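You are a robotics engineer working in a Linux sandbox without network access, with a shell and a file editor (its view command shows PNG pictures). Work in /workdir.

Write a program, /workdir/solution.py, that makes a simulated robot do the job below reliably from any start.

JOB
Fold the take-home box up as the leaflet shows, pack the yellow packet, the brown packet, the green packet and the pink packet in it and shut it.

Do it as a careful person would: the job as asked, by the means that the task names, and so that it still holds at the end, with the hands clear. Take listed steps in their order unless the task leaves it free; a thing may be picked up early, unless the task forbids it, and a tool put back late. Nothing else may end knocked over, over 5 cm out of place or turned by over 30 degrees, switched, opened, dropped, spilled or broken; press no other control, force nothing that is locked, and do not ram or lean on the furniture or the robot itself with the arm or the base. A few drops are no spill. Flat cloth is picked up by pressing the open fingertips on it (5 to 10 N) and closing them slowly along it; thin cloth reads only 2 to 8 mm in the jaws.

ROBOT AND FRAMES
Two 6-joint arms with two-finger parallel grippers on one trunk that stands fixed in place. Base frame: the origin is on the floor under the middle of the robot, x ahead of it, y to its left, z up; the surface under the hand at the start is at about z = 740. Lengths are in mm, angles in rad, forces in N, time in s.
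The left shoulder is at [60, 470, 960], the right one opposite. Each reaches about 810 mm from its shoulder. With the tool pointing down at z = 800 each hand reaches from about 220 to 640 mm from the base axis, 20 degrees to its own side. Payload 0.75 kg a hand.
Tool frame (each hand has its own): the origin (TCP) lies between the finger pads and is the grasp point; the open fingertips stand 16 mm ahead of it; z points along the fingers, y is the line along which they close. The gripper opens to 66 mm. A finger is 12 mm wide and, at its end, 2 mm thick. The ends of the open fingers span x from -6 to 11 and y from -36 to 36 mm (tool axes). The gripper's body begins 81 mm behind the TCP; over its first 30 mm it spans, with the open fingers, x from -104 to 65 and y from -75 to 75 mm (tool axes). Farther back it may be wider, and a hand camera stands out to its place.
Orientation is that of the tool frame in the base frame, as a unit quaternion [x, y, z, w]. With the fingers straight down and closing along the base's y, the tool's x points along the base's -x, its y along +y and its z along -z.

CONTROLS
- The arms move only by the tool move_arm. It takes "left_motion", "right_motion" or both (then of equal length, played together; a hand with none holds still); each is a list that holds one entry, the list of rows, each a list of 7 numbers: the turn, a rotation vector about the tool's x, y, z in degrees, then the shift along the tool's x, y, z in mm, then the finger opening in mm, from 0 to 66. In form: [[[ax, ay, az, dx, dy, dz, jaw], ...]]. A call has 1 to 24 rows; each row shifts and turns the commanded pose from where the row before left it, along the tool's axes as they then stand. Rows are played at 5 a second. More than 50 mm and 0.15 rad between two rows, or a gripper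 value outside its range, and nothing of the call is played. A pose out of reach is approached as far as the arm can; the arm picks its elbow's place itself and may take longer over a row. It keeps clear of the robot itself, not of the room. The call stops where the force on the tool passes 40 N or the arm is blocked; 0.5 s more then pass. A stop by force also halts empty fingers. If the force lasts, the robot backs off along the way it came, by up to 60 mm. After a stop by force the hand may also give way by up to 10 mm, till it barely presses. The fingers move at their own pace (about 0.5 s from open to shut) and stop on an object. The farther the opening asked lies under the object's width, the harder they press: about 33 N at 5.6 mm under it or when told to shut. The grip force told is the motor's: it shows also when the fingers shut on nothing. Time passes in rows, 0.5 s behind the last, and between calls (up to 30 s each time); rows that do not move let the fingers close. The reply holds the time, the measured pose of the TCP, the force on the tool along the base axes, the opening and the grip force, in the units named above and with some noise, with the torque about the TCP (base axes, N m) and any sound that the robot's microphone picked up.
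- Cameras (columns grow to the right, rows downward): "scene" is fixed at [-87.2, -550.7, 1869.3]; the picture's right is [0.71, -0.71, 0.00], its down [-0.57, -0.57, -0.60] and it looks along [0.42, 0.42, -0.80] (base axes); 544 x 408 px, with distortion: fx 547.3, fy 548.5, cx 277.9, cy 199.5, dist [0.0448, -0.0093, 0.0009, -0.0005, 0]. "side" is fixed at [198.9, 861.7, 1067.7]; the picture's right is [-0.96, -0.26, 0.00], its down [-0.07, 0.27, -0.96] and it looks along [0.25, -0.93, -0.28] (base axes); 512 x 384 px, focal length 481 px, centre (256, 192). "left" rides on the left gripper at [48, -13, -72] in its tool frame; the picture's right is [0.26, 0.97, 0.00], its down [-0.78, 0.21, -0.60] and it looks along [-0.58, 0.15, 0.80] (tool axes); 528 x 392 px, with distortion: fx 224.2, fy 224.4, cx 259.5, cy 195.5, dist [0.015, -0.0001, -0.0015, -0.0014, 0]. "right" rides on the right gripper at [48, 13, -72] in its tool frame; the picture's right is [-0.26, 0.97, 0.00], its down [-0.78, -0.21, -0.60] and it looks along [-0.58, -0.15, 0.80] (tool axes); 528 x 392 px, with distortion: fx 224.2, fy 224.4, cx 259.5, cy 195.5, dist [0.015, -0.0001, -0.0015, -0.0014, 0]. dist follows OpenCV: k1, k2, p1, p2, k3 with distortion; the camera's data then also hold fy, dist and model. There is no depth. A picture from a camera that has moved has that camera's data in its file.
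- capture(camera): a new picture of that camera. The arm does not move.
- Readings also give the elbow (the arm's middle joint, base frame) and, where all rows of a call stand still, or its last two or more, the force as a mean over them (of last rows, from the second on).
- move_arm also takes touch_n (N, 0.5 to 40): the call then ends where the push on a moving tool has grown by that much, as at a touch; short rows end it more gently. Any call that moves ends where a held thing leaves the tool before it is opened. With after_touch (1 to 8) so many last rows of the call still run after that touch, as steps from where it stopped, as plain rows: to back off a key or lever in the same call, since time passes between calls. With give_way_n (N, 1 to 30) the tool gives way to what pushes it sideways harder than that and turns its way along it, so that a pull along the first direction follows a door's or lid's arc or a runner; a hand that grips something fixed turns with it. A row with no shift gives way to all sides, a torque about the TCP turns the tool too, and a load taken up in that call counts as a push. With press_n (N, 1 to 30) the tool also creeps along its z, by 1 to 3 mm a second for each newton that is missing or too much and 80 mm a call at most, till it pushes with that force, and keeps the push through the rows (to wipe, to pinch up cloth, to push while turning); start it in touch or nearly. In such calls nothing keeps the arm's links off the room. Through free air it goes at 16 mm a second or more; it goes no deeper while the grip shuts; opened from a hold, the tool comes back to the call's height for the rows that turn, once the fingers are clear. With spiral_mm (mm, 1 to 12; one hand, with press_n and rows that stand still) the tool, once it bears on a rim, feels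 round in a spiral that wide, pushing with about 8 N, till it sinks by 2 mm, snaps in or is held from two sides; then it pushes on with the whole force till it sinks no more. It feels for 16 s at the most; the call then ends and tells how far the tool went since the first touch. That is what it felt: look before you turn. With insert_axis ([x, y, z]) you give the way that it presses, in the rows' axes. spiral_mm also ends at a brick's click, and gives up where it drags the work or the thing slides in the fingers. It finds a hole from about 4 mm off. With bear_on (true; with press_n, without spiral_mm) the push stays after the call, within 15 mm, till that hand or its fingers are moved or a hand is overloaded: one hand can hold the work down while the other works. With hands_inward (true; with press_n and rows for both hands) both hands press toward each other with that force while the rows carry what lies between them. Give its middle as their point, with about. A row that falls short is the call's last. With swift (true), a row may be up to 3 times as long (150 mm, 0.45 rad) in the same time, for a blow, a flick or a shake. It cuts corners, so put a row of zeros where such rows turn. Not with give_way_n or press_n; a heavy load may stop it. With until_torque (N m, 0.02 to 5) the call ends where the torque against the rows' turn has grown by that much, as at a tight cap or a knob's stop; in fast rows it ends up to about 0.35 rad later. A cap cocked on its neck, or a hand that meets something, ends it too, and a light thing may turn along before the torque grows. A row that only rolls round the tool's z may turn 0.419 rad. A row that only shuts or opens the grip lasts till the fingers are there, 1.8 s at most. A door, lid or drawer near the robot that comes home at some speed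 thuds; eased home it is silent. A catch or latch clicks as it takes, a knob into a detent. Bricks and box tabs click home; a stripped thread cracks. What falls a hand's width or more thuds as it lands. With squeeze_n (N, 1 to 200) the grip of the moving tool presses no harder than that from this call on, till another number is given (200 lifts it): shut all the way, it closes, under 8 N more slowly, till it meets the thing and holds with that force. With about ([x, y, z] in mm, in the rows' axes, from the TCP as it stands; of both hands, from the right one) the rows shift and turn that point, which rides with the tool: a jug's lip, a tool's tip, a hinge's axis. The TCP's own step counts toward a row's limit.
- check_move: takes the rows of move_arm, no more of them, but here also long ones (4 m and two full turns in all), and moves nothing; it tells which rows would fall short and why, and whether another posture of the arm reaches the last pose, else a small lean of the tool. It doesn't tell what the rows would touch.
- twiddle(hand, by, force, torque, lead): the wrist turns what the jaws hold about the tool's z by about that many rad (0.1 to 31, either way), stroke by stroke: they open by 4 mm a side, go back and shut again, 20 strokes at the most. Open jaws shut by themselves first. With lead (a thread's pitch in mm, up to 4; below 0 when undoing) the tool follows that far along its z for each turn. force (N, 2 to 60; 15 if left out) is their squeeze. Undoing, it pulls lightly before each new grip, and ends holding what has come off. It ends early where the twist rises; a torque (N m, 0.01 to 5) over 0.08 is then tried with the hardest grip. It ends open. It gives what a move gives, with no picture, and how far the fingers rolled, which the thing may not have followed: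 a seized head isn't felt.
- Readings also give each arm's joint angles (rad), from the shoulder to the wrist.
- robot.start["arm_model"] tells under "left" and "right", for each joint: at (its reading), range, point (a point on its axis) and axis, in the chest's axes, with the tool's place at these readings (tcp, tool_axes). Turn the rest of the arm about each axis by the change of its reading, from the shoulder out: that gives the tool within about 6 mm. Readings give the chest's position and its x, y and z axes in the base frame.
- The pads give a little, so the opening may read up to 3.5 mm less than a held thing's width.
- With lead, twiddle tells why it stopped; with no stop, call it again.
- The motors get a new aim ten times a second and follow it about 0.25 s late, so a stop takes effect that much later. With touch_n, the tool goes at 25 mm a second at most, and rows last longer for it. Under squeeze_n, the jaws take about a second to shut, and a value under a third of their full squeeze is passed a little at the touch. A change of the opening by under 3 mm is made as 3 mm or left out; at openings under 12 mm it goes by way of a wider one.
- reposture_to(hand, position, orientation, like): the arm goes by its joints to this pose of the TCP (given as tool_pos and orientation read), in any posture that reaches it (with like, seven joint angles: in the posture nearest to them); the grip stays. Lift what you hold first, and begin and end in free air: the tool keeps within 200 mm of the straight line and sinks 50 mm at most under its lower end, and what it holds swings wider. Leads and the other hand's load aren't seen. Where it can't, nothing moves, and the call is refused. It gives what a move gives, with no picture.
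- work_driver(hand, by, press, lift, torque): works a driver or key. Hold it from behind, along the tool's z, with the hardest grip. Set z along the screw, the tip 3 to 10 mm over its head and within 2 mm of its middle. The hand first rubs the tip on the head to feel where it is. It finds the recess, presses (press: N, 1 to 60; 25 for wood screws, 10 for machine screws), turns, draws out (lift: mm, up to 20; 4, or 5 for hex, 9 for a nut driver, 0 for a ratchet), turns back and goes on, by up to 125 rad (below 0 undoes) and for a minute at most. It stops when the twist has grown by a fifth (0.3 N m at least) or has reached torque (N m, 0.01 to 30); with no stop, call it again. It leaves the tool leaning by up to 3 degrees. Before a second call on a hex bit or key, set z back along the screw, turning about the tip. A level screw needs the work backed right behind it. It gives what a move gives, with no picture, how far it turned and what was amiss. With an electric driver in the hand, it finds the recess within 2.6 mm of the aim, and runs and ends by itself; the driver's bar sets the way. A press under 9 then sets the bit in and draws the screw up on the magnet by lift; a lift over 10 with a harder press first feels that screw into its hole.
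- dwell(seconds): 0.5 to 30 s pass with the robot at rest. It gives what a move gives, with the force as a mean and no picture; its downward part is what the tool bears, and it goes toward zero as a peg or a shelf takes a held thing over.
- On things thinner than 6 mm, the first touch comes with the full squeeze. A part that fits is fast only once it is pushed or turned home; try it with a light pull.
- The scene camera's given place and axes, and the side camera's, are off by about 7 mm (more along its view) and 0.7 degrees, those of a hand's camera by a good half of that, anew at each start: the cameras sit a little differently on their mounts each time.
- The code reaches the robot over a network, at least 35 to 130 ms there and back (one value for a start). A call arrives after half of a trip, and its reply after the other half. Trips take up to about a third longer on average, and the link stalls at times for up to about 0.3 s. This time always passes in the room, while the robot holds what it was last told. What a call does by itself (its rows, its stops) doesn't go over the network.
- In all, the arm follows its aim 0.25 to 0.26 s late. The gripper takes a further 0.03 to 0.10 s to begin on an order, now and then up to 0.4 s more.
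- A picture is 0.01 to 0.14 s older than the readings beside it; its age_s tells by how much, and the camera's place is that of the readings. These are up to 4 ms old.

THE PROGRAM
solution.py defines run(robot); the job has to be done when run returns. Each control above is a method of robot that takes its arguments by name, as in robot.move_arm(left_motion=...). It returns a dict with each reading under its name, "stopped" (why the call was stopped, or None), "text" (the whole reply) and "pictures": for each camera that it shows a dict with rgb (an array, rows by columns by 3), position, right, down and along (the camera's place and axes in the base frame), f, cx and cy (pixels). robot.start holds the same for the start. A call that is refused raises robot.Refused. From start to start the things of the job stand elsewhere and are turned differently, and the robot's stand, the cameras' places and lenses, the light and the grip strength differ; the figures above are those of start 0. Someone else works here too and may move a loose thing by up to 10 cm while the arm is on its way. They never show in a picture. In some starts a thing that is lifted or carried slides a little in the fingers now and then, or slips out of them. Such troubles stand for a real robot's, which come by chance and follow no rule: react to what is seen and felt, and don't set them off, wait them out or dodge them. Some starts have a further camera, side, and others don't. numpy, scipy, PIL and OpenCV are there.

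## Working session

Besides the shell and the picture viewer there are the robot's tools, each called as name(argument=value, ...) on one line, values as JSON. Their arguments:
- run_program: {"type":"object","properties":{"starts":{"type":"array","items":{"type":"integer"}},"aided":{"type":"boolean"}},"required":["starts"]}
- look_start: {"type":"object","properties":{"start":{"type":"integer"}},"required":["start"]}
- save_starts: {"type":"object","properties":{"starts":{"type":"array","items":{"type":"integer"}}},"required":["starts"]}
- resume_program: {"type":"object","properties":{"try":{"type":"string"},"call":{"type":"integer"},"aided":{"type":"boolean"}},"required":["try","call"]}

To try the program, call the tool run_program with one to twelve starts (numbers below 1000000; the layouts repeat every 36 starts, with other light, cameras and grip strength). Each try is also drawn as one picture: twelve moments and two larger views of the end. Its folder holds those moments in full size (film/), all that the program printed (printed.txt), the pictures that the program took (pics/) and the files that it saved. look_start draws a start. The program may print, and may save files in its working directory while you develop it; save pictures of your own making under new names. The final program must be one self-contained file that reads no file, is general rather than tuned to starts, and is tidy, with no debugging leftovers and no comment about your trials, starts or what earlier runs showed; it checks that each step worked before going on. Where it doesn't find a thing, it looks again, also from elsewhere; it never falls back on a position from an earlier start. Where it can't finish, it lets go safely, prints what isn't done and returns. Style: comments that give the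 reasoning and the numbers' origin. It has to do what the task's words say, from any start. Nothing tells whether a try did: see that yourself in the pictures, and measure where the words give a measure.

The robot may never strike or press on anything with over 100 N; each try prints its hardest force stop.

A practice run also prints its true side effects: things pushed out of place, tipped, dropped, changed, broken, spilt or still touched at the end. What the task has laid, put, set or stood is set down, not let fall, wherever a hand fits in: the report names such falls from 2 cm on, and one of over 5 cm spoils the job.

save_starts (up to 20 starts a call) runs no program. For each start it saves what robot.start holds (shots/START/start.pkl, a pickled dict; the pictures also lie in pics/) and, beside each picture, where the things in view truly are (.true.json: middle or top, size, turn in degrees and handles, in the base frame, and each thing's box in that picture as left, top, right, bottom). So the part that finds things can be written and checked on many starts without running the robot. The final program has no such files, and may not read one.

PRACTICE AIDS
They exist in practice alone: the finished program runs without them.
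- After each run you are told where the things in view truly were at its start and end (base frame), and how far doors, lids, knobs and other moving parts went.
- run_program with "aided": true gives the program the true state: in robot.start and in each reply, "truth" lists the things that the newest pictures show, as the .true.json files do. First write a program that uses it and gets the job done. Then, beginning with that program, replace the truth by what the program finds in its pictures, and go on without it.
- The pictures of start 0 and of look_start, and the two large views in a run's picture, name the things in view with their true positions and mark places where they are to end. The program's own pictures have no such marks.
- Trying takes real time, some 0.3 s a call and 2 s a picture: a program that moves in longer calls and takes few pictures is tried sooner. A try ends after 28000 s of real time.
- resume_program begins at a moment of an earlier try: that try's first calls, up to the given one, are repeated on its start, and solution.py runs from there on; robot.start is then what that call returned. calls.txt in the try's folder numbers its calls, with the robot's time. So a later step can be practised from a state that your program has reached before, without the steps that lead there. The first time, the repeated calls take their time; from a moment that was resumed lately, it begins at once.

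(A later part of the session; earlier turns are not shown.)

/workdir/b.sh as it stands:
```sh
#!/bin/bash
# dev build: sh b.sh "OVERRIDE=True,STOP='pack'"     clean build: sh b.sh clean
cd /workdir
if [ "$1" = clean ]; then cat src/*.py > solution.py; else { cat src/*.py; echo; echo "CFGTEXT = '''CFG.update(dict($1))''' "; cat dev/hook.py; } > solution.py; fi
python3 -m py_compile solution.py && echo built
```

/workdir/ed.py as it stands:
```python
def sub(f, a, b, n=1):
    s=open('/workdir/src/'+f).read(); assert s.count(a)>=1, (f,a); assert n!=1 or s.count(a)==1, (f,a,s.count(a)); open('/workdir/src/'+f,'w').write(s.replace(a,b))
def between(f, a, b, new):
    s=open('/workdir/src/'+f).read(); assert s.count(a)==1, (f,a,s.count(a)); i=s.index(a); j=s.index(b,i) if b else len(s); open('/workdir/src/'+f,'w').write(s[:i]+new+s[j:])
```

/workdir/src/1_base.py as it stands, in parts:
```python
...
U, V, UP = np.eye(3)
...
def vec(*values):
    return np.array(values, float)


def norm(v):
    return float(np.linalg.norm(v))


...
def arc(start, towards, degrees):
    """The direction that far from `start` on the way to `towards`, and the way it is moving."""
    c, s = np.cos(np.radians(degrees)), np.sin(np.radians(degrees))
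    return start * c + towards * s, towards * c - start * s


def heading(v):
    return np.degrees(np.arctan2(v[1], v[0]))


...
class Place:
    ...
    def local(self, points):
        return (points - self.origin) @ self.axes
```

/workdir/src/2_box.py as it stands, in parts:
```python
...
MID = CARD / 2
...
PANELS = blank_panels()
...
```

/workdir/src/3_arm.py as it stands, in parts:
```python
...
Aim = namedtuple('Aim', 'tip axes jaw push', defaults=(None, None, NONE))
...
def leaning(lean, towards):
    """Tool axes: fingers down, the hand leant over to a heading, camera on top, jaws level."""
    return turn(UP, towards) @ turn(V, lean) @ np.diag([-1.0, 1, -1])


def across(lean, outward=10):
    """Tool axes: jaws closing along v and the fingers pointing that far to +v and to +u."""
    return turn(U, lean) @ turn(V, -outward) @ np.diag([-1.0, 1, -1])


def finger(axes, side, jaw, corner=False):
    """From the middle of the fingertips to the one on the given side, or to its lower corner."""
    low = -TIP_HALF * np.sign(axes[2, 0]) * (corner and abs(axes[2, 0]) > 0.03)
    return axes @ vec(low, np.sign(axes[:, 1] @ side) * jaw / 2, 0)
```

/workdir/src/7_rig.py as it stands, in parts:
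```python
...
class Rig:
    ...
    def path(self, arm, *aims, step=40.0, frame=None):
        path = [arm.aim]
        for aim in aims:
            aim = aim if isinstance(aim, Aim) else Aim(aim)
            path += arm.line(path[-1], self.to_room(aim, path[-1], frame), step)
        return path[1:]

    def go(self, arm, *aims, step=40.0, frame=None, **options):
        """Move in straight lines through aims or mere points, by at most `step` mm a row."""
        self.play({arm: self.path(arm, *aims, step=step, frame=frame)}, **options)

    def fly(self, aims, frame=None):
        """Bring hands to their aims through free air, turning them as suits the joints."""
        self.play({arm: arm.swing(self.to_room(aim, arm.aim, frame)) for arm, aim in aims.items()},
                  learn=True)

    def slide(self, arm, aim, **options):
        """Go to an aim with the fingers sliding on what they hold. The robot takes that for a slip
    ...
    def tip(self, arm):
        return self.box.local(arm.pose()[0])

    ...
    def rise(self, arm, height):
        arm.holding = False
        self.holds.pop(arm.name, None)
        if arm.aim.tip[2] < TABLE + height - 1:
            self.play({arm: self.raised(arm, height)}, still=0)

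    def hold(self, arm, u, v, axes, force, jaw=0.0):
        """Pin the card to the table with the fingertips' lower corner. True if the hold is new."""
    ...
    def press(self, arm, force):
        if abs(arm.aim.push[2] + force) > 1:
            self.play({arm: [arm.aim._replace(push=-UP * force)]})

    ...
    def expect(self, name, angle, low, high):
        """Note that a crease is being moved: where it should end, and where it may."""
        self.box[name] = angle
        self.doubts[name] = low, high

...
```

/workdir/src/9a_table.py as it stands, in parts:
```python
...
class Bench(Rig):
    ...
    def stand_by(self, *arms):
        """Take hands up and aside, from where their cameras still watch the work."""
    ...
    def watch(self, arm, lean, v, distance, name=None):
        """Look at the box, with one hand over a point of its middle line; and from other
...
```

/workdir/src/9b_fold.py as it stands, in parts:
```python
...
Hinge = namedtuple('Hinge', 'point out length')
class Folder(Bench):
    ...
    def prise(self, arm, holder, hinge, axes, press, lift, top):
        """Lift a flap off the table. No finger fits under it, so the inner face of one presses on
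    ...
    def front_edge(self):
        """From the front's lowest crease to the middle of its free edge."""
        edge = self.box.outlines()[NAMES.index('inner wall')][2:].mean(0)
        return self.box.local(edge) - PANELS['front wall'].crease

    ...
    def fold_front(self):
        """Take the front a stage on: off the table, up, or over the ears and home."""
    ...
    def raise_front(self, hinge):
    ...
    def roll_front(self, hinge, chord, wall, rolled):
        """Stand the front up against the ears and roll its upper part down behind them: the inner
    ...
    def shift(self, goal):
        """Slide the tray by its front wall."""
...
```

resume_program(try="055_start7", call=241, aided=true)

```text
start 7: the program ran to its end; ended at 551 s after 103 calls; force stops 0; side effects: none; picture: runs/057_start7/film.png
truly, at the start (base frame, mm): take-home box middle [417.0, 167.0, 742.0], turned -12.0 degrees; packet middle [335.0, -136.0, 752.0], turned -76.0 degrees; take-home box inside top [418.0, 169.0, 743.0], turned -12.0 degrees; packet middle [462.0, -149.0, 752.0], turned 65.0 degrees; packet middle [558.0, -37.0, 752.0], turned 87.0 degrees; packet middle [603.0, -203.0, 752.0], turned 3.0 degrees; take-home box left front ear middle [284.0, 83.0, 742.0], turned to -0.0 degrees (shut 90.0, open 0.0); take-home box left side middle [307.0, 191.0, 742.0], turned to -0.0 degrees (shut 90.0, open 0.0); take-home box front wall middle [395.0, 61.0, 742.0], turned to -0.0 degrees (shut 90.0, open 0.0); take-home box inner wall middle [385.0, 13.0, 742.0], turned to 0.0 degrees (shut 90.0, open 0.0); take-home box wall top middle [390.0, 37.0, 742.0], turned to 0.0 degrees (shut 90.0, open 0.0); take-home box left back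 ear middle [329.0, 296.0, 742.0], turned to 0.0 degrees (shut 90.0, open 0.0); take-home box right front ear middle [505.0, 36.0, 742.0], turned to -0.0 degrees (shut 90.0, open 0.0); take-home box back wall middle [440.0, 273.0, 742.0], turned to -0.1 degrees (shut 90.0, open 0.0); take-home box right side middle [528.0, 144.0, 742.0], turned to -0.0 degrees (shut 90.0, open 0.0); take-home box left lid wing middle [360.0, 398.0, 741.0], turned to 0.0 degrees (shut 90.0, open 0.0)
truly, at the end (base frame, mm): take-home box middle [370.0, 6.0, 741.0], turned -1.0 degrees; packet middle [612.0, -137.0, 752.0], turned 15.0 degrees; take-home box inside top [370.0, 7.0, 743.0], turned -1.0 degrees; packet middle [441.0, -218.0, 752.0], turned -166.0 degrees; packet middle [558.0, -37.0, 752.0], turned 87.0 degrees; packet middle [603.0, -203.0, 752.0], turned 3.0 degrees; take-home box wall top middle [368.0, -108.0, 779.0], turned to 30.4 degrees (shut 90.0, open 0.0); take-home box inner wall middle [368.0, -90.0, 793.0], turned to 67.0 degrees (shut 90.0, open 0.0); take-home box lid flap middle [376.0, 316.0, 741.0], turned to 0.0 degrees (shut 90.0, open 0.0); take-home box front wall middle [368.0, -94.0, 759.0], turned to 52.1 degrees (shut 90.0, open 0.0); take-home box lid middle [374.0, 217.0, 742.0], turned to -0.1 degrees (shut 90.0, open 0.0); take-home box right front ear middle [432.0, -80.0, 762.0], turned to 88.3 degrees (shut 90.0, open 0.0); take-home box left lid wing middle [271.0, 222.0, 742.0], turned to 0.1 degrees (shut 90.0, open 0.0); take-home box left front ear middle [304.0, -77.0, 762.0], turned to 88.4 degrees (shut 90.0, open 0.0); take-home box right lid wing middle [478.0, 218.0, 742.0], turned to 0.0 degrees (shut 90.0, open 0.0);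 take-home box back wall middle [372.0, 114.0, 742.0], turned to 0.1 degrees (shut 90.0, open 0.0)
truly, parts that move: take-home box left front ear turns from 90 (shut) to 0 (open) degrees: -0 at the start, -0 to 98.8 on the way, 88.4 at the end; take-home box left side turns from 90 (shut) to 0 (open) degrees: -0 at the start, -0 to 92.1 on the way, 91.7 at the end; take-home box front wall turns from 90 (shut) to 0 (open) degrees: -0 at the start, -0 to 90.6 on the way, 52.1 at the end; take-home box inner wall turns from 90 (shut) to 0 (open) degrees: 0 at the start, 0 to 116.7 on the way, 67 at the end; take-home box wall top turns from 90 (shut) to 0 (open) degrees: 0 at the start, 0 to 97.8 on the way, 30.4 at the end; take-home box left back ear turns from 90 (shut) to 0 (open) degrees: 0 at the start, 0 to 85.7 on the way, 85.6 at the end; take-home box right front ear turns from 90 (shut) to 0 (open) degrees: -0 at the start, -0 to 95.1 on the way, 88.3 at the end; take-home box back wall turns from 90 (shut) to 0 (open) degrees: -0.1 at the start, -0.1 to 0.6 on the way, 0.1 at the end
Trouble when trying to fold the front wall: stopped in row 6 (right hand): the held thing left the tool; the commanded pose is now the measured one
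Trouble when trying to fold the front wall: stopped in row 6 (right hand): the held thing left the tool; the commanded pose is now the measured one
too many
STOPPED by hook
calls 344 t551 steps 21 last: fold the front wall | T[370 6 -1] ns=92 nfe=88 nbe=86 fs=91 ffe=88 fbe=85 fw=52 wt=30 iw=67
```

```bash
cd /workdir && python3 lg.py 057_start7 241 350 | grep -v PACKET | cut -c1-200
```

```text
STEP call 241 t388 fold the front wall 
242 t389 press:1090 L[-1 33 6]d[-2 1 0]F[0 1 16]w0 R[1 -139 114]d[1 0 -1]F[4 2 -2]w64 T[369 3 -3] ns=88 nfe=85 nbe=86 fs=86 ffe=85 fbe=85 fw=34 wt=20 iw=6
243 t393 roll_front:1800 R[1 -184 107]d[1 1 2]F[5 2 -2]w44  
244 t395 roll_front:1801 R[1 -172 28]d[1 2 3]F[-2 -2 2]w44  
245 t397 roll_front:1802 R[-2 -106 64]d[-2 0 0]F[-2 -5 2]w44  nfe=88 ffe=87 fw=73 wt=30 iw=9
246 t398 roll_front:1812 R[-3 -82 54]d[-3 -2 -3]F[-2 -3 5]w44  ffe=89 fw=84 wt=40 iw=14
247 t400 roll_front:1812 R[-5 -77 32]d[-5 -5 -7]F[-2 -2 5]w42  fs=88 wt=87 iw=16
248 t402 roll_front:1812 R[-4 -75 24]d[-4 -1 -1]F[-4 -2 7]w31  ns=90 nfe=90 fs=90 fw=88 wt=98 iw=34
249 t404 roll_front:1815 R[-1 -71 13]d[-1 1 3]F[-2 -4 5]w34  iw=42
     !! 250 stopped in row 3 (right hand): the held thing left the tool; the commanded pose is now the measured one ['stopped in r
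250 t405 slide:1050 L[-1 33 5]d[-2 1 0]F[2 -1 2]w0 R[0 -76 11]d[0 -1 1]F[-2 -3 1]w25 T[370 2 -3] iw=56
251 t407 slide:1050 L[-1 34 5]d[-1 2 -1]F[3 -5 12]w0 T[370 3 -3] 
252 t408 slide:1050 R[-1 -77 12]d[-1 1 2]F[4 11 -4]w21 T[369 2 -3] iw=61
253 t409 slide:1050 R[-2 -78 11]d[-2 3 1]F[6 13 6]w20  wt=91 iw=69
254 t410 slide:1050 L[-4 32 5]d[-4 0 0]F[3 -8 11]w0 R[-4 -79 12]d[-4 4 2]F[5 13 -7]w18 T[367 1 -3] wt=86 iw=77
255 t412 slide:1050 R[-4 -82 13]d[-4 0 3]F[2 7 -3]w12 T[366 1 -3] wt=71 iw=103
256 t414 slide:1050 R[-4 -82 13]d[-4 0 3]F[-4 -4 5]w11  fw=90
257 t415 press:1090 L[-4 32 5]d[-4 0 -1]F[0 -1 9]w0 T[366 2 -3] iw=108
258 t417 lock_front:1830 R[-4 -83 22]d[-4 0 0]F[4 7 -3]w25 T[367 2 -3] fw=88 iw=88
259 t418 lock_front:1831 R[-4 -82 23]d[-4 1 1]F[-5 -2 3]w12 T[367 1 -3] wt=73 iw=99
260 t419 slide:1050 R[-3 -82 23]d[-3 1 3]F[-5 -1 13]w12 T[367 2 -3] 
261 t420 slide:1050   
262 t422 slide:1050   
263 t422 slide:1050 R[-2 -82 20]d[-2 1 6]F[-3 -1 17]w12  
264 t424 slide:1050   
265 t425 slide:1050 R[-2 -82 16]d[-2 1 6]F[-2 0 20]w13  
266 t426 slide:1050 R[-3 -83 16]d[-1 -1 0]F[1 4 -6]w12 T[366 2 -3] 
267 t427 lock_front:1837 R[-4 -83 17]d[-1 0 0]F[-2 -2 1]w26  wt=70 iw=90
268 t428 lock_front:1838 R[-7 -86 59]d[-4 -4 -3]F[0 -1 -2]w25 T[366 1 -3] nfe=87 ffe=87 fw=51 wt=56 iw=59
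269 t430 watch:1301 R[-7 -87 72]d[-4 -5 -3]F[-1 0 -2]w25  
270 t433 watch:1302 R[-3 -106 113]d[-3 -2 -2]F[4 4 -3]w66  
  LOOK 272 q=0.83 [367.8 0.2 -3.6] err[1.8 -0.8 -0.2] ns=90 nfe=86 nbe=86 fs=91 ffe=85(87) fbe=84 fw=52 wt=59(56) iw=60
STEP call 272 t433 fold the front wall 
273 t437 press:1090 L[-1 34 5]d[-4 1 -1]F[2 -5 13]w0 R[2 -105 113]d[-3 -2 -1]F[3 3 -2]w66  
274 t441 roll_front:1800 R[-2 -108 104]d[-2 1 -1]F[3 3 -2]w66 T[366 2 -3] 
275 t442 roll_front:1801 R[1 -97 39]d[1 2 2]F[-2 -3 2]w66  
276 t444 roll_front:1802 L[0 34 5]d[-4 1 0]F[-1 0 16]w0 R[-4 -64 59]d[-4 1 0]F[-5 -12 3]w66  nfe=90 ffe=90 fw=91
277 t446 roll_front:1810 R[-2 -81 45]d[-2 -4 -6]F[-1 -4 2]w46 T[367 2 -3] nfe=88 ffe=88 fw=72
278 t448 roll_front:1812 R[-5 -79 31]d[-5 -7 -9]F[-4 -5 2]w43  fw=65 wt=51 iw=72
279 t450 roll_front:1812 R[-3 -74 28]d[-3 0 3]F[-9 -6 8]w38 T[367 3 -3] ns=92 nfe=95 fs=92 ffe=95 fw=77 wt=17 iw=110
280 t452 roll_front:1815 R[1 -70 17]d[1 2 7]F[-5 -3 6]w37 T[368 3 -3] nfe=89 fw=84 wt=40 iw=94
281 t454 slide:1050 R[1 -72 11]d[1 3 1]F[0 4 0]w30  ffe=92 fw=86 wt=26 iw=117
     !! 282 stopped in row 3 (right hand): the held thing left the tool; the commanded pose is now the measured one ['stopped in r
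282 t456 slide:1050 L[-2 33 5]d[-5 0 0]F[2 -1 0]w0 R[0 -78 10]d[0 0 0]F[-1 -3 0]w19 T[366 1 -3] ffe=90 fw=89 wt=59 iw=106
283 t457 slide:1050 L[-1 34 5]d[-5 1 0]F[2 -5 11]w0 T[367 1 -3] 
284 t459 slide:1050 R[3 -80 12]d[3 1 2]F[2 5 -5]w13 T[368 2 -2] wt=68
285 t460 slide:1050 R[4 -81 12]d[4 2 2]F[4 9 -2]w8 T[368 3 -2] iw=111
286 t461 press:1090 L[0 35 5]d[-4 2 -1]F[-2 1 10]w0 T[368 2 -2] 
287 t462 lock_front:1830 R[3 -79 26]d[3 4 4]F[0 4 -2]w24 T[368 2 -3] fw=86 wt=62 iw=85
288 t464 lock_front:1831 R[3 -82 26]d[3 1 4]F[1 4 6]w8  fw=90 wt=65 iw=115
289 t465 slide:1050 R[3 -82 26]d[3 1 6]F[-2 0 18]w8  wt=67 iw=113
290 t466 slide:1050   
291 t468 slide:1050 R[3 -82 25]d[3 1 9]F[-6 -7 18]w8  
292 t469 slide:1050   wt=69 iw=111
293 t470 slide:1050 R[3 -82 18]d[3 1 6]F[1 3 16]w9  wt=71 iw=109
294 t471 slide:1050   wt=74 iw=106
295 t472 slide:1050 R[4 -82 18]d[0 -1 1]F[-2 0 -7]w9 T[368 2 -3]/1 
296 t474 lock_front:1837 R[5 -81 20]d[1 1 2]F[-2 -1 2]w25 T[368 2 -3] fw=87 wt=64 iw=94
297 t475 lock_front:1838 R[6 -83 65]d[2 -1 3]F[-1 -1 -2]w25  ffe=88 fw=52 wt=48 iw=67
298 t476 watch:1301 R[6 -84 76]d[3 -2 1]F[-1 0 -2]w25  
299 t480 watch:1302 R[2 -106 114]d[2 -2 -1]F[4 4 -1]w64  
  LOOK 301 q=0.76 [368.9 0.1 -2.7] err[0.9 -1.9 -0.2] wt=58(48)* iw=57(67)*
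STEP call 301 t480 fold the front wall 
302 t483 press:1090 L[-1 34 5]d[-4 2 -1]F[2 -4 14]w0 R[-1 -106 114]d[2 -2 -1]F[4 4 -1]w64  
303 t487 roll_front:1800 R[-1 -108 106]d[-1 1 1]F[4 3 -3]w64  
304 t488 roll_front:1801 R[-2 -96 40]d[-2 3 2]F[-3 -3 2]w64  
305 t490 roll_front:1802 R[-1 -65 58]d[-1 0 -1]F[-5 -11 5]w64 T[368 2 -2] ffe=90 fw=91
306 t492 roll_front:1810 R[0 -82 44]d[0 -5 -7]F[-2 -5 3]w46 T[368 3 -2] fw=69
307 t494 roll_front:1812 R[-2 -78 31]d[-2 -6 -9]F[-4 -5 1]w43  fw=66 iw=74
308 t496 roll_front:1812 R[-1 -76 26]d[-1 -1 1]F[-8 -10 11]w38 T[369 3 -2] nfe=98 fw=74 wt=12 iw=111
     !! 309 stopped in row 6 (right hand): the held thing left the tool; the commanded pose is now the measured one ['stopped in r
309 t498 roll_front:1815 L[0 36 5]d[-4 3 -1]F[2 0 2]w0 R[3 -71 11]d[3 1 1]F[-1 -2 1]w34  nfe=89 fw=82 wt=26 iw=108
>> Trouble when trying to fold the front wall: stopped in row 6 (right hand): the held thing left the tool; the commanded pose is now the measured one
310 t500 withdraw:2095 L[1 36 5]d[-3 3 -1]F[1 -3 11]w0  
311 t501 withdraw:2099 R[6 -71 11]d[3 0 0]F[1 2 0]w44  fw=76 wt=31 iw=67
312 t502 withdraw:2101 R[-2 -71 61]d[4 0 1]F[2 5 -2]w44 T[369 4 -2] ffe=88 fw=52 iw=64
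313 t504 withdraw:2102 R[-4 -74 109]d[3 -2 -1]F[-1 0 -2]w44  
314 t505 withdraw:2099 L[3 33 9]d[0 0 4]F[-1 1 -3]w0  
315 t506 withdraw:2101 L[2 61 50]d[-1 1 2]F[4 -3 -4]w0  
316 t508 withdraw:2102 L[1 62 111]d[-2 2 1]F[-1 0 -3]w0 R[-3 -72 113]d[4 -1 3]F[1 1 -3]w44  
317 t511 stand_by:1293   
  LOOK 320 q=0.63 [369.3 3.0 -2.2] err[0.3 -1.0 -0.2] wt=98(32)* iw=98(64)*
STEP call 320 t511 fold the front wall 
321 t517 hold:1081 L[-2 35 92]d[-2 1 -3]F[-3 4 1]w0  
322 t518 hold:1082 L[-1 31 19]d[-1 -2 1]F[-3 3 2]w0  
323 t520 hold:1083 L[-1 33 5]d[-1 -1 0]F[3 -5 14]w0  
324 t522 watch:1302 R[-1 -137 117]d[-1 3 2]F[-3 -2 1]w64  
  LOOK 326 q=0.55 [369.5 2.7 -2.1] err[0.5 -1.3 -0.2] wt=98(32)* iw=98(64)*
327 t526 roll_front:1800 R[1 -109 108]d[1 0 3]F[1 -1 2]w64  
328 t528 roll_front:1801 R[-1 -99 38]d[-1 0 1]F[-2 -3 3]w64  
329 t530 roll_front:1802 R[-1 -65 57]d[-1 0 -1]F[-5 -9 3]w65 T[369 5 -2] ffe=90 fw=91
330 t532 roll_front:1810 R[-2 -82 43]d[-2 -5 -8]F[-2 -5 2]w46  fw=69
331 t534 roll_front:1812 R[-3 -79 30]d[-3 -7 -10]F[-5 -5 3]w43  fw=65 wt=45 iw=76
332 t536 roll_front:1812 R[-2 -76 25]d[-2 -2 0]F[-9 -10 11]w38 T[370 6 -1] nfe=99 fw=73 wt=11 iw=112
     !! 333 stopped in row 6 (right hand): the held thing left the tool; the commanded pose is now the measured one ['stopped in r
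333 t538 roll_front:1815 L[-1 35 5]d[-1 1 -1]F[-3 1 6]w0 R[1 -72 10]d[1 0 0]F[-1 -1 -2]w34  nfe=89 fw=82 wt=24 iw=109
>> Trouble when trying to fold the front wall: stopped in row 6 (right hand): the held thing left the tool; the commanded pose is now the measured one
334 t539 withdraw:2095 L[-1 35 5]d[-1 1 -1]F[0 0 12]w0  
335 t540 withdraw:2099 R[3 -73 10]d[2 -1 0]F[1 1 0]w44  fw=74 wt=29 iw=67
336 t542 withdraw:2101 R[-6 -71 56]d[2 1 -3]F[3 4 -2]w44  ffe=88 fw=52
337 t543 withdraw:2102 R[-7 -72 107]d[1 0 -3]F[0 -1 -2]w44  
338 t544 withdraw:2099 L[-2 34 6]d[-1 0 1]F[1 -1 -4]w0  
339 t546 withdraw:2101 L[-2 61 48]d[-2 -1 0]F[4 -4 -3]w0  
340 t547 withdraw:2102 L[-2 60 110]d[-2 -1 0]F[0 0 -3]w0  
341 t551 stand_by:1293   
  LOOK 344 q=0.76 [370.1 4.6 -1.5] err[0.1 -1.4 -0.2] wt=55(30)* iw=55(67)*
STEP call 344 t551 fold the front wall 
>> too many
>> STOPPED by hook
>> calls 344 t551 steps 21 last: fold the front wall | T[370 6 -1] ns=92 nfe=88 nbe=86 fs=91 ffe=88 fbe=85 fw=52 wt=30 iw=67
```

```bash
cd /workdir && cat > /tmp/e.py <<'EOF'
from ed import sub, between
between('7_rig.py', "    def slide(", "        for _ in range(3):", '''    def slide(self, arm, *aims, step=40.0, **options):
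        """As go, with the fingers sliding on what they hold. The robot takes that for a slip and
        stops both arms, so both are told their aims again."""
        paths = {arm: self.path(arm, *aims, step=step)}
''')
between('9b_fold.py', "    def fold_front(self):", "    def raise_front", '''    def fold_front(self):
        """Take the front a stage on: off the table, up, or over the ears and home."""
        left, right = self.left, self.right
        if not left.holding:
            self.stand_by(right)
        if self.hold(left, 0, 38, leaning(33, 90), 19 if self.box['front wall'] < 25 else 12):
            self.watch(right, 30, -90, 220, 'front wall')
        wall, rolled, edge = self.box['front wall'], self.rolled(), self.front_edge()
        hinge = Hinge(PANELS['front wall'].crease, -V, norm(edge))
        if edge[2] < 45 and rolled < 55 or wall < 15:
            self.expect('front wall', 2 if edge[2] < 8 else 45, 0, 75)
            self.expect('inner wall', 8, -3, 30)
            self.box['wall top'] = 8
            if edge[2] < 8:     # pressed on its edge, the front curls at its two weak creases
                self.prise(right, left, Hinge(PANELS['wall top'].crease, -V, 46.6), across(8, 8), 9, 3.5, 52)
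            else:
                self.raise_front(hinge)
            self.watch(right, 30, -90, 220, 'front wall')
            return
        # Let go, the wall springs back to about 50 degrees, unless its tabs are in their slots.
        standing, self.clicks = wall > 80, 0
        self.expect('front wall', 89, 25, 95)
        self.expect('inner wall', 90, 0, 100)
        self.box['wall top'] = 90
        if standing:
            self.fly({right: Aim(vec(0, -76, 70), across(0), 36)})
        else:
            self.roll_front(hinge, heading([-edge[1], edge[2]]), wall, rolled)
        self.lock_front()
        if self.clicks or standing:
            # A press on the wall's top seats the tabs fully.
            self.go(right, Aim(vec(0, -81, 62), across(0), 0), still=2)
            self.go(right, vec(0, -81, 48), Aim(vec(0, -81, 46), push=-UP * 18), step=5, still=2)
        self.watch(right, 30, -55, 220, 'front wall')
        self.locked = self.box['front wall'] > 80 and (self.clicks >= 2 or standing)

''')
between('9b_fold.py', "        aims = []\n        for angle, lean, jaw in stages:", "    def shift(", '''        aims = []
        for angle, lean, jaw in stages:
            along, ahead = arc(out, UP, angle)
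            crease = point + UP * 43.1 + out * MID + arc(out, UP, min(angle, 180))[0] * 6.7
            push = vec(0, np.interp(angle, [90, 120, 150, 180], [3, 3.5, 2, 0]), 8 * ahead[2])
            if rolled >= 55:    # only the outer finger has to push, until the inner one gets there
                push = V * 5 + UP * push[2] * np.clip((angle - 80 - min(rolled, 115)) / 30, 0, 1)
            aims.append(Aim(crease + along * 29 - ahead * 2.5 - finger(across(lean), V, jaw), across(lean), jaw, push))
        if rolled >= 55:        # the jaws are quicker than the arm, and mustn't shove the box
            self.go(arm, self.box.local(arm.aim.tip) + out * 4, aims[0], step=3)
        for part in filter(None, (aims[:-6], aims[-6:-3], aims[-3:])):
            self.slide(arm, *part)

    def lock_front(self):
        """Pinch the double wall at its foot, and slide the fingers down it till the tabs click."""
        arm, foot = self.right, vec(0, -82, 10)
        self.slide(arm, Aim(foot + V * 10, across(0), 36), step=4, still=2)
        for jaw in (26, 20, 14, 0):
            self.slide(arm, Aim(foot + V * (max(jaw, 10) / 2 - 6), jaw=jaw), still=2)
        # The tabs may stick on the base. Leaning the hand lifts the inner wall against the outer one.
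        for lean in (8, 12, 16):
            if arm.width < 11.5:    # two layers of card and the ears between them
                break
            for axes in (across(lean), across(0)):
                self.slide(arm, Aim(foot, axes), still=5)
        self.press(self.left, 6)
        self.slide(arm, Aim(foot), still=2, squeeze_n=12)
        for force in (8, 12, 16, 19, 22):
            if self.clicks >= 2 or not 5 < arm.width < 13:
                break
            self.slide(arm, Aim(foot - UP * 2, push=-UP * force))
        self.slide(arm, Aim(self.tip(arm)))
        self.slide(arm, Aim(self.tip(arm), jaw=28), still=2, squeeze_n=200)
        self.rise(arm, 62)

''')
EOF
python3 /tmp/e.py && sh b.sh "RUN='055_start7',CALL=241,MAX=4"
```

```text
built
```

resume_program(try="055_start7", call=241, aided=true)

```text
start 7: the program ran to its end; ended at 787 s after 297 calls; force stops 0; side effects: none; picture: runs/058_start7/film.png
truly, at the start (base frame, mm): take-home box middle [417.0, 167.0, 742.0], turned -12.0 degrees; packet middle [335.0, -136.0, 752.0], turned -76.0 degrees; take-home box inside top [418.0, 169.0, 743.0], turned -12.0 degrees; packet middle [462.0, -149.0, 752.0], turned 65.0 degrees; packet middle [558.0, -37.0, 752.0], turned 87.0 degrees; packet middle [603.0, -203.0, 752.0], turned 3.0 degrees; take-home box left front ear middle [284.0, 83.0, 742.0], turned to -0.0 degrees (shut 90.0, open 0.0); take-home box left side middle [307.0, 191.0, 742.0], turned to -0.0 degrees (shut 90.0, open 0.0); take-home box front wall middle [395.0, 61.0, 742.0], turned to -0.0 degrees (shut 90.0, open 0.0); take-home box inner wall middle [385.0, 13.0, 742.0], turned to 0.0 degrees (shut 90.0, open 0.0); take-home box wall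 top middle [390.0, 37.0, 742.0], turned to 0.0 degrees (shut 90.0, open 0.0); take-home box left back ear middle [329.0, 296.0, 742.0], turned to 0.0 degrees (shut 90.0, open 0.0); take-home box right front ear middle [505.0, 36.0, 742.0], turned to -0.0 degrees (shut 90.0, open 0.0); take-home box back wall middle [440.0, 273.0, 742.0], turned to -0.1 degrees (shut 90.0, open 0.0); take-home box right side middle [528.0, 144.0, 742.0], turned to -0.0 degrees (shut 90.0, open 0.0); take-home box left lid wing middle [360.0, 398.0, 741.0], turned to 0.0 degrees (shut 90.0, open 0.0)
truly, at the end (base frame, mm): take-home box middle [325.0, -41.0, 741.0], turned -12.0 degrees; packet middle [445.0, -66.0, 752.0], turned 90.0 degrees; take-home box inside top [326.0, -39.0, 743.0], turned -12.0 degrees; packet middle [441.0, -218.0, 752.0], turned -166.0 degrees; packet middle [558.0, -37.0, 752.0], turned 87.0 degrees; packet middle [603.0, -203.0, 752.0], turned 3.0 degrees; take-home box lid flap middle [374.0, 195.0, 893.0], turned to 54.7 degrees (shut 90.0, open 0.0); take-home box left lid wing middle [275.0, 146.0, 836.0], turned to 90.4 degrees (shut 90.0, open 0.0); take-home box lid middle [362.0, 137.0, 822.0], turned to 5.1 degrees (shut 90.0, open 0.0); take-home box wall top middle [308.0, -122.0, 785.0], turned to 80.9 degrees (shut 90.0, open 0.0); take-home box front wall middle [308.0, -126.0, 763.0], turned to 89.4 degrees (shut 90.0, open 0.0); take-home box inner wall middle [309.0, -119.0, 764.0], turned to 98.0 degrees (shut 90.0, open 0.0); take-home box right lid wing middle [444.0, 112.0, 836.0], turned to 97.4 degrees (shut 90.0, open 0.0); take-home box right side middle [415.0, -59.0, 763.0], turned to 89.9 degrees (shut 90.0, open 0.0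); take-home box left front ear middle [245.0, -109.0, 763.0], turned to 89.5 degrees (shut 90.0, open 0.0); take-home box back wall middle [347.0, 61.0, 754.0], turned to 36.8 degrees (shut 90.0, open 0.0)
truly, parts that move: take-home box left front ear turns from 90 (shut) to 0 (open) degrees: -0 at the start, -0 to 89.8 on the way, 89.5 at the end; take-home box left side turns from 90 (shut) to 0 (open) degrees: -0 at the start, -0 to 90.1 on the way, 89.9 at the end; take-home box front wall turns from 90 (shut) to 0 (open) degrees: -0 at the start, -0 to 90.4 on the way, 89.4 at the end; take-home box inner wall turns from 90 (shut) to 0 (open) degrees: 0 at the start, 0 to 109.6 on the way, 98 at the end; take-home box wall top turns from 90 (shut) to 0 (open) degrees: 0 at the start, 0 to 97.7 on the way, 80.9 at the end; take-home box left back ear turns from 90 (shut) to 0 (open) degrees: 0 at the start, 0 to 86.8 on the way, 85.6 at the end; take-home box right front ear turns from 90 (shut) to 0 (open) degrees: -0 at the start, -0 to 89.6 on the way, 89.6 at the end; take-home box back wall turns from 90 (shut) to 0 (open) degrees: -0.1 at the start, -0.5 to 90.6 on the way, 36.8 at the end
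Trouble when trying to pack the yellow packet: the yellow packet doesn't keep still
Trouble when trying to pack the yellow packet: the yellow packet doesn't keep still
Trouble when trying to pack the yellow packet: the yellow packet doesn't keep still
too many
STOPPED by hook
calls 538 t786 steps 31 last: pack the yellow packet | T[325 -41 -12] ns=90 nfe=90 nbe=86 fs=90 ffe=90 fbe=85 fw=89 wt=81 iw=98 bw=37 l=5 nwg=90 fwg=97 fl=55
```

```bash
cd /workdir && python3 lg.py 058_start7 241 440 | grep -v "PACKET.*\(green\|pink\|brown\)" | cut -c1-190
```

```text
STEP call 241 t388 fold the front wall 
242 t389 press:1090 L[-2 34 5]d[-2 2 -1]F[0 0 17]w0 R[1 -139 114]d[1 0 -1]F[4 3 -1]w64 T[369 3 -3] ns=88 nfe=85 nbe=86 fs=86 ffe=85 fbe=85 fw=34 wt=20 iw=6
243 t393 roll_front:1807 R[0 -184 107]d[0 1 2]F[4 2 -2]w44  
244 t395 roll_front:1808 R[1 -172 28]d[1 2 3]F[-2 -2 2]w44  
245 t397 roll_front:1809 R[-2 -105 64]d[-2 0 0]F[-3 -5 2]w44  nfe=88 ffe=87 fw=73 wt=30 iw=9
246 t398 slide:1050 R[-2 -82 54]d[-2 -2 -3]F[-1 -3 4]w44  ffe=89 fw=84 wt=40 iw=14
247 t400 slide:1050 R[-4 -79 33]d[-4 -7 -7]F[-3 -3 5]w43  fs=88 wt=87 iw=16
248 t402 slide:1050 R[-4 -76 23]d[-4 -2 -2]F[-5 -3 8]w31  ns=90 nfe=90 fs=90 fw=88 wt=97 iw=37
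249 t404 slide:1050 R[0 -72 13]d[0 0 3]F[-2 -4 5]w34  iw=44
     !! 250 stopped in row 3 (right hand): the held thing left the tool; the commanded pose is now the measured one ['stopped in r
250 t405 slide:1050 L[-1 33 5]d[-2 1 0]F[2 -2 2]w0 R[0 -75 11]d[0 0 1]F[-2 -2 2]w28 T[370 2 -3] iw=53
251 t406 slide:1050 L[-1 33 5]d[-2 1 -1]F[4 -5 13]w0 R[-1 -77 8]d[-1 -2 -2]F[3 6 4]w25  iw=60
252 t408 slide:1050 R[-4 -78 8]d[-4 0 -2]F[3 9 0]w22 T[368 1 -3] iw=62
253 t410 slide:1050   wt=82 iw=83
254 t411 slide:1050 R[-4 -83 10]d[-4 0 0]F[2 9 0]w12 T[367 1 -3] wt=71 iw=103
255 t413 slide:1050   fw=90 iw=110
256 t415 slide:1050 R[-5 -85 9]d[-5 -3 -1]F[-3 -2 0]w8 T[367 0 -3] wt=78 iw=102
257 t416 press:1090 L[-4 32 5]d[-5 1 -1]F[2 -3 8]w0  
258 t418 slide:1050  T[367 1 -3] 
259 t419 slide:1050 R[-4 -84 8]d[-4 -2 0]F[-5 -3 11]w9  
     !! 260 None ['heard: click, click']
260 t420 slide:1050   wt=80 iw=100
261 t421 slide:1050 R[-4 -85 8]d[1 -1 0]F[2 6 -3]w9  
262 t422 slide:1050 R[-5 -90 5]d[-2 -5 -3]F[3 5 -3]w28  
263 t424 lock_front:1843 R[-6 -89 58]d[-3 -5 -4]F[0 0 -3]w28  
264 t425 fold_front:1771 R[-3 -86 60]d[-3 -5 -2]F[-2 -4 0]w0  
265 t427 fold_front:1772 R[-5 -87 42]d[-5 -6 -4]F[3 4 16]w0  
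266 t428 watch:1301 R[-3 -84 72]d[-3 -3 -3]F[0 0 -3]w0  
267 t432 watch:1302 R[-3 -107 112]d[-3 -3 -2]F[3 3 -2]w66  
  LOOK 269 q=0.67 [367.8 0.2 -3.6] err[0.8 -0.8 -0.4] ns=91 nfe=86(90) nbe=86 fs=90 ffe=85(90) fbe=84 fw=88 wt=95(80)* iw=95(99)
  PACKET 269 yellow [609 -137 17] 0.97 err[-3 -0 2] z12 tilt0
STEP call 269 t432 slide the tray into reach 
270 t437 shift:1849 L[0 34 6]d[-4 1 0]F[1 -2 8]w0 R[1 -83 71]d[1 0 1]F[-3 -4 1]w30  
271 t439 shift:1850 R[0 -84 31]d[0 -1 1]F[1 1 2]w30  
272 t440 shift:1851 R[1 -83 31]d[1 0 1]F[-1 -4 8]w9  
273 t442 stand_by:1290 L[4 35 112]d[0 2 2]F[0 0 -3]w0  
274 t444 stand_by:1293   
275 t446 shift:1854 R[1 -78 32]d[1 5 2]F[3 5 0]w9 T[393 -69 1] 
276 t448 shift:1855 R[0 -84 30]d[0 -1 0]F[1 1 1]w26  iw=98
277 t449 watch:1301 R[-2 -83 71]d[-2 0 -4]F[0 0 -2]w26  
278 t452 watch:1302 R[-1 -73 132]d[-1 1 -2]F[5 2 -1]w66  
  LOOK 281 q=0.77 [393.2 -69.9 0.4] err[0.2 -0.9 -0.3] wt=96(81)*
  PACKET 281 yellow [611 -138 17] 0.94 err[-1 -1 2] z12 tilt0
STEP call 281 t452 fold the far wing up 
282 t455 raise_flap:1666 L[-5 350 132]d[-5 -1 0]F[-3 1 1]w66 R[-1 -77 133]d[-1 1 -1]F[4 2 -2]w66  
283 t457 hold:1081 R[3 203 100]d[2 -1 4]F[-6 -7 0]w0 T[393 -69 0] 
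284 t459 hold:1082 R[0 203 17]d[0 -1 -1]F[-6 -6 2]w0  
285 t461 hold:1083 R[-1 204 3]d[-1 0 -3]F[6 11 18]w0  
  LOOK 287 q=0.76 [392.8 -70.2 0.1] err[-0.2 -1.2 -0.3] 
  PACKET 287 yellow [609 -137 17] 0.97 err[-3 -0 2] z12 tilt0
288 t463 prise:1562 L[97 218 75]d[0 1 -1]F[-5 3 0]w66 T[393 -69 1] 
289 t464 prise:1563 L[97 217 17]d[0 1 1]F[-4 1 2]w66  
290 t466 prise:1564 L[94 219 5]d[-3 3 -1]F[-8 6 13]w64  
291 t467 prise:1573 L[93 219 5]d[4 2 0]F[11 4 13]w66 R[-1 203 3]d[-1 -1 -3]F[4 6 20]w0  
292 t468 prise:1574 L[90 220 6]d[2 3 1]F[17 2 13]w66 R[-1 203 3]d[0 -1 -3]F[-6 5 20]w0 T[393 -70 0] 
293 t472 prise:1579 L[81 220 28]d[0 3 1]F[19 0 2]w66 T[394 -70 1] fwg=39
294 t474 prise:1588   
295 t475 prise:1589 L[99 218 45]d[0 1 -2]F[0 0 -3]w66 R[-1 203 2]d[-1 -1 -4]F[3 4 21]w0 T[393 -70 1] fwg=17
296 t476 watch:1301 L[99 218 72]d[1 1 -3]F[-1 -1 -3]w66  
297 t478 watch:1302 L[1 310 113]d[1 -2 0]F[4 -1 -2]w66  
  LOOK 299 q=0.77 [393.8 -71.5 0.4] err[0.8 -1.5 -0.4] fwg=22(17)
  PACKET 299 yellow [609 -137 17] 0.97 err[-3 0 2] z12 tilt0
STEP call 299 t478 fold the far wing up 
300 t481 bend:1615 L[96 239 70]d[1 4 0]F[-5 2 0]w66  
301 t482 bend:1616 L[93 234 10]d[0 -1 0]F[-4 2 2]w66  
302 t484 bend:1617 L[86 234 8]d[0 -1 -2]F[9 -1 3]w66  
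303 t488 bend:1621 L[60 236 20]d[-1 -3 0]F[7 -3 4]w17 R[-1 204 2]d[-1 -2 -4]F[-3 2 22]w0 T[394 -70 1] fwg=144
304 t489 bend:1631 L[58 236 16]d[1 -3 1]F[7 -4 2]w17  fwg=152
305 t490 bend:1631   
306 t491 bend:1631 L[54 237 11]d[-3 -2 -4]F[4 -2 4]w17  fwg=170
307 t494 bend:1634   fwg=172
308 t496 bend:1638 L[92 238 68]d[3 -1 -1]F[0 0 -2]w16  fwg=98
309 t497 watch:1301 L[93 238 75]d[4 -1 0]F[1 0 -3]w16 R[-1 203 2]d[-1 -2 -4]F[3 4 20]w0  
310 t498 watch:1302 L[4 311 115]d[4 -2 1]F[4 -1 -2]w66  
  LOOK 312 q=0.79 [393.3 -71.9 0.5] err[-0.7 -1.9 -0.3] fwg=95(98)
  PACKET 312 yellow [609 -137 17] 0.97 err[-3 -0 2] z12 tilt0
STEP call 312 t498 fold the near wing up 
313 t501 prise:1562 L[-96 215 78]d[1 -1 3]F[0 1 1]w66  
314 t503 prise:1563 L[-96 217 17]d[0 1 1]F[0 -1 2]w66  
315 t504 prise:1564 L[-99 219 5]d[-3 3 -1]F[-3 10 19]w66  
316 t506 prise:1573 L[-91 215 5]d[-3 0 0]F[-14 7 16]w66  
317 t507 prise:1574 L[-88 214 6]d[1 -2 1]F[-23 6 13]w66 R[0 203 2]d[-1 -3 -4]F[9 3 20]w0 T[394 -71 1] 
318 t511 prise:1579 L[-83 215 22]d[-1 -1 -5]F[-19 0 -2]w66 T[393 -71 0] nwg=30
319 t512 prise:1587 L[-78 215 29]d[2 -1 0]F[-20 5 6]w66  nwg=44
320 t514 prise:1588 L[-74 215 33]d[6 -1 4]F[-16 7 8]w66  nwg=54
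321 t515 prise:1589 L[-96 215 44]d[2 -1 -1]F[2 -2 -3]w66 R[-1 203 1]d[-1 -3 -4]F[-1 -3 22]w0  nwg=24
322 t516 watch:1301 L[-97 215 73]d[1 -1 -2]F[0 1 -4]w66  
323 t518 watch:1302 L[1 311 116]d[1 -2 3]F[0 -1 2]w66  
  LOOK 325 q=0.80 [393.4 -73.2 0.2] err[0.4 -2.2 -0.3] fw=92? nwg=24
  PACKET 325 yellow [609 -137 17] 0.97 err[-3 -0 2] z12 tilt0
STEP call 325 t518 fold the near wing up 
326 t521 bend:1615 L[-94 233 68]d[0 -1 -1]F[1 1 2]w66  
327 t523 bend:1616 L[-92 233 10]d[1 -1 1]F[-1 3 2]w66  
328 t525 bend:1617 L[-84 232 11]d[1 -2 2]F[-13 2 6]w66 R[-1 204 2]d[-1 -3 -4]F[11 5 22]w0  
329 t529 bend:1621 L[-59 236 20]d[1 -3 0]F[-7 0 5]w17  nwg=140
330 t530 bend:1631 L[-57 236 16]d[0 -3 0]F[-3 -1 8]w16  nwg=151
331 t531 bend:1631 L[-57 238 13]d[-1 -1 -1]F[-1 -2 7]w16  nwg=158
332 t534 bend:1634   
333 t535 bend:1638 L[-90 237 66]d[0 -2 -3]F[3 -2 -2]w16 R[-2 204 2]d[-1 -3 -4]F[-2 -3 19]w0  nwg=91
334 t536 watch:1301 L[-91 237 73]d[-2 -1 -2]F[0 0 -5]w16  
335 t538 watch:1302 L[1 310 114]d[1 -3 1]F[-3 1 1]w66  
  LOOK 337 q=0.77 [393.4 -73.1 0.1] err[0.4 -2.1 -0.4] nwg=90
  PACKET 337 yellow [609 -137 18] 0.96 err[-3 -0 3] z12 tilt0
STEP call 337 t538 fold the flap up 
338 t543 prise:1562 L[3 305 77]d[0 1 -1]F[3 -1 -2]w66  
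339 t545 prise:1563 L[4 303 19]d[1 -1 1]F[0 0 2]w66  
340 t546 prise:1564 L[0 305 7]d[-3 1 -1]F[-3 2 14]w66  
341 t548 prise:1573 L[2 297 7]d[-1 1 0]F[-3 6 4]w66  
342 t549 prise:1574 L[1 295 7]d[-1 -1 0]F[-5 23 11]w66 R[-2 204 2]d[-1 -3 -4]F[2 -10 26]w0  
343 t553 prise:1579 L[2 290 27]d[-1 1 -3]F[-3 20 2]w66  fl=34
344 t554 prise:1587 L[2 285 32]d[-1 -2 1]F[-5 18 8]w66  fl=47
345 t556 prise:1588 L[1 276 40]d[-2 -12 8]F[-5 10 9]w66  fl=66
346 t557 prise:1589 L[1 305 46]d[-1 -1 -2]F[3 -4 -2]w66 R[-2 204 2]d[-1 -3 -4]F[-2 -3 21]w0  fl=32
347 t558 watch:1301 L[3 307 73]d[1 1 -2]F[0 1 -2]w66  
348 t562 watch:1302 L[0 314 111]d[0 1 -2]F[1 -1 0]w66  
  LOOK 350 q=0.79 [393.6 -71.7 0.0] err[0.6 -0.7 -0.4] fl=34(32)
  PACKET 350 yellow [609 -137 17] 0.96 err[-3 -0 2] z12 tilt0
STEP call 350 t562 fold the flap up 
351 t566 bend:1615 L[3 297 75]d[1 -1 1]F[2 -3 -1]w66  
352 t568 bend:1616 L[2 297 13]d[0 1 0]F[-2 2 2]w66  
353 t570 bend:1617 L[2 284 15]d[0 -5 1]F[-2 5 4]w66 R[-2 203 2]d[-1 -3 -4]F[4 -2 22]w0  fl=39
354 t573 bend:1621 L[-1 282 29]d[2 -5 -1]F[4 2 0]w23  fl=92
355 t574 bend:1631 L[-2 283 29]d[1 -4 0]F[3 2 -5]w18  fl=95
356 t575 bend:1631   fl=97
357 t578 bend:1634   
358 t580 bend:1638 L[-1 308 65]d[2 -4 0]F[2 -2 -2]w15 R[-2 203 2]d[-1 -3 -4]F[2 3 18]w0  fl=55
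359 t581 watch:1301 L[-1 308 75]d[2 -3 0]F[1 -1 -2]w15  
360 t584 watch:1302 L[1 311 113]d[1 -1 0]F[0 -1 2]w66  
  LOOK 362 q=0.79 [393.5 -72.0 -0.0] err[0.5 -1.0 -0.5] fl=56
  PACKET 362 yellow [609 -137 17] 0.97 err[-3 -0 2] z12 tilt0
STEP call 362 t584 raise the lid 
363 t587 hold:1080 R[-3 207 89]d[-1 1 -1]F[-1 0 -2]w0  
364 t589 hold:1081 R[0 5 95]d[0 1 1]F[4 5 -2]w0  
365 t590 hold:1082 R[1 5 19]d[1 1 1]F[-3 -3 2]w0  
366 t592 hold:1083 R[-1 4 2]d[-1 0 -4]F[4 3 15]w0 T[393 -71 1] 
367 t594 watch:1302 L[1 296 134]d[1 2 0]F[1 0 -2]w66  
  LOOK 369 q=0.77 [393.1 -71.8 0.0] err[0.1 -0.8 -0.6] wt=96(81)*
  PACKET 369 yellow [609 -137 17] 0.96 err[-3 0 2] z12 tilt0
370 t598 raise_lid:1916 L[-11 335 69]d[0 0 0]F[1 0 1]w45 T[393 -71 0] 
371 t599 raise_lid:1917 L[1 304 18]d[1 0 0]F[-3 2 3]w45  
372 t601 raise_lid:1918 L[2 303 19]d[2 0 0]F[3 -2 1]w2  fl=57
373 t604 raise_lid:1919  T[392 -71 1] fbe=87 bw=51 fl=34
374 t606 raise_lid:1920   
375 t607 raise_lid:1921 L[0 264 126]d[0 -2 1]F[3 -2 -1]w2  bw=28 l=3 fl=57
376 t609 raise_lid:1922 L[1 266 125]d[1 0 0]F[2 -3 -1]w40  fbe=85 bw=18 fl=55
377 t610 raise_lid:1923 L[-8 267 167]d[0 -1 -2]F[1 0 -2]w40  
378 t613 watch:1302  T[392 -72 1] 
  LOOK 380 q=0.76 [392.3 -71.3 0.5] err[0.3 0.7 -0.5] wt=96(81)* bw=14(18) fl=63(55)*
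  PACKET 380 yellow [609 -137 17] 0.97 err[-3 0 2] z12 tilt0
STEP call 380 t613 raise the lid 
381 t620 get_behind_lid:1934 L[-1 347 185]d[-1 -1 1]F[1 0 2]w0  
382 t623 get_behind_lid:1935 L[0 283 19]d[0 0 -1]F[-2 2 2]w0  
383 t627 raise_lid:1926 L[2 47 163]d[2 1 -3]F[-3 6 1]w0  bw=91 l=19
384 t630 raise_lid:1927   
385 t632 raise_lid:1928 L[-2 229 105]d[-2 0 0]F[1 1 2]w0  bw=40 l=6
386 t634 raise_lid:1929   
387 t635 watch:1302   
  LOOK 389 q=0.66 [392.2 -74.0 0.7] err[0.2 -2.0 0.1] wt=96(81)* bw=45(40) fl=56
  PACKET 389 yellow [609 -137 16] 0.97 err[-3 0 1] z12 tilt0
STEP call 389 t635 pack the yellow packet 
390 t640 stand_by:1293   
391 t642 watch:1301 R[1 5 71]d[0 -1 -4]F[-1 0 -3]w0 T[391 -72 1] 
392 t643 watch:1302 R[-1 -43 134]d[-1 -1 -5]F[0 1 -3]w66  
  LOOK 395 q=0.65 [391.5 -74.3 0.7] err[0.5 -2.3 -0.2] wt=97(81)*
  PACKET 395 yellow [611 -139 19] 0.95 err[-1 -2 4] z12 tilt0
396 t650 travel:1392 R[120 -64 134]d[-74 13 5]F[-5 -3 0]w66  
397 t653 travel:1392 R[195 -77 131]d[0 -1 2]F[-7 -4 0]w66  
  PACKET 398 yellow [611 -138 16] 0.67 err[-1 -1 1] z12 tilt0
399 t655 travel:1392 R[220 -66 64]d[1 1 1]F[-7 -4 0]w66  
  PACKET 400 yellow [611 -139 15] 0.58 err[-1 -2 0] z12 tilt0
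401 t656 travel:1392 R[219 -66 44]d[0 1 1]F[2 1 2]w54  
402 t658 carry:1433 R[217 -67 11]d[-2 0 -2]F[-2 -2 1]w54  
403 t660 carry:1435 R[217 -69 10]d[-2 -1 -3]F[6 3 0]w30  
404 t661 carry:1440 R[218 -66 70]d[-1 2 0]F[4 3 -2]w29  
405 t666 travel:1392 R[116 -21 70]d[59 -26 0]F[5 4 -2]w29 T[358 -56 -9] bw=37
406 t670 travel:1392 R[57 6 69]d[0 1 -1]F[6 4 -2]w28 T[333 -44 -12] 
408 t672 carry:1445 R[57 3 48]d[0 -2 2]F[0 -1 2]w28 T[331 -43 -12] 
409 t673 carry:1446 R[54 3 14]d[-3 -2 -3]F[-3 -3 2]w28 T[325 -41 -12] 
410 t675 let_go:1473 R[57 6 17]d[0 1 0]F[0 1 -2]w35  
411 t676 let_go:1475 R[58 4 78]d[1 -1 -2]F[-1 0 -3]w35  
412 t678 watch:1302 R[0 -43 137]d[0 -1 -2]F[5 3 -1]w66  
  LOOK 415 q=0.64 [326.5 -41.9 -11.8] err[1.5 -0.9 -0.1] wt=97(81)*
  PACKET 415 yellow [445 -62 90] 0.69 err[-0 4 0] z12 tilt0
  PACKET 415 yellow [444 -65 90] 0.61 err[-1 1 0] z12 tilt0
STEP call 415 t678 pack the yellow packet 
416 t681 travel:1392 R[150 -57 123]d[-1 -2 1]F[-4 -4 0]w66  
  PACKET 417 yellow [448 -61 89] 0.10 err[3 5 -1] z12 tilt0
418 t683 stand_by:1293   
  PACKET 421 yellow [446 -67 90] 0.69 err[1 -1 0] z12 tilt0
422 t687 travel:1392 R[160 -34 126]d[0 3 2]F[-8 -7 -1]w66  
  PACKET 423 yellow [447 -65 89] 0.22 err[2 1 -1] z12 tilt0
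424 t690 stand_by:1293   
  PACKET 427 yellow [446 -71 91] 0.65 err[1 -5 1] z12 tilt0
428 t693 travel:1392 R[157 -56 122]d[-2 1 4]F[-6 -4 1]w66  
  PACKET 429 yellow [448 -68 90] 0.24 err[3 -2 -0] z12 tilt0
430 t695 stand_by:1293   
  PACKET 433 yellow [446 -71 91] 0.66 err[1 -5 1] z12 tilt0
434 t698 travel:1392   
  PACKET 435 yellow [448 -68 90] 0.25 err[3 -2 -0] z12 tilt0
436 t701 stand_by:1293   
  PACKET 439 yellow [445 -68 90] 0.69 err[0 -2 -0] z12 tilt0
440 t705 travel:1392 R[167 -44 120]d[2 3 3]F[-9 -6 1]w66  
```

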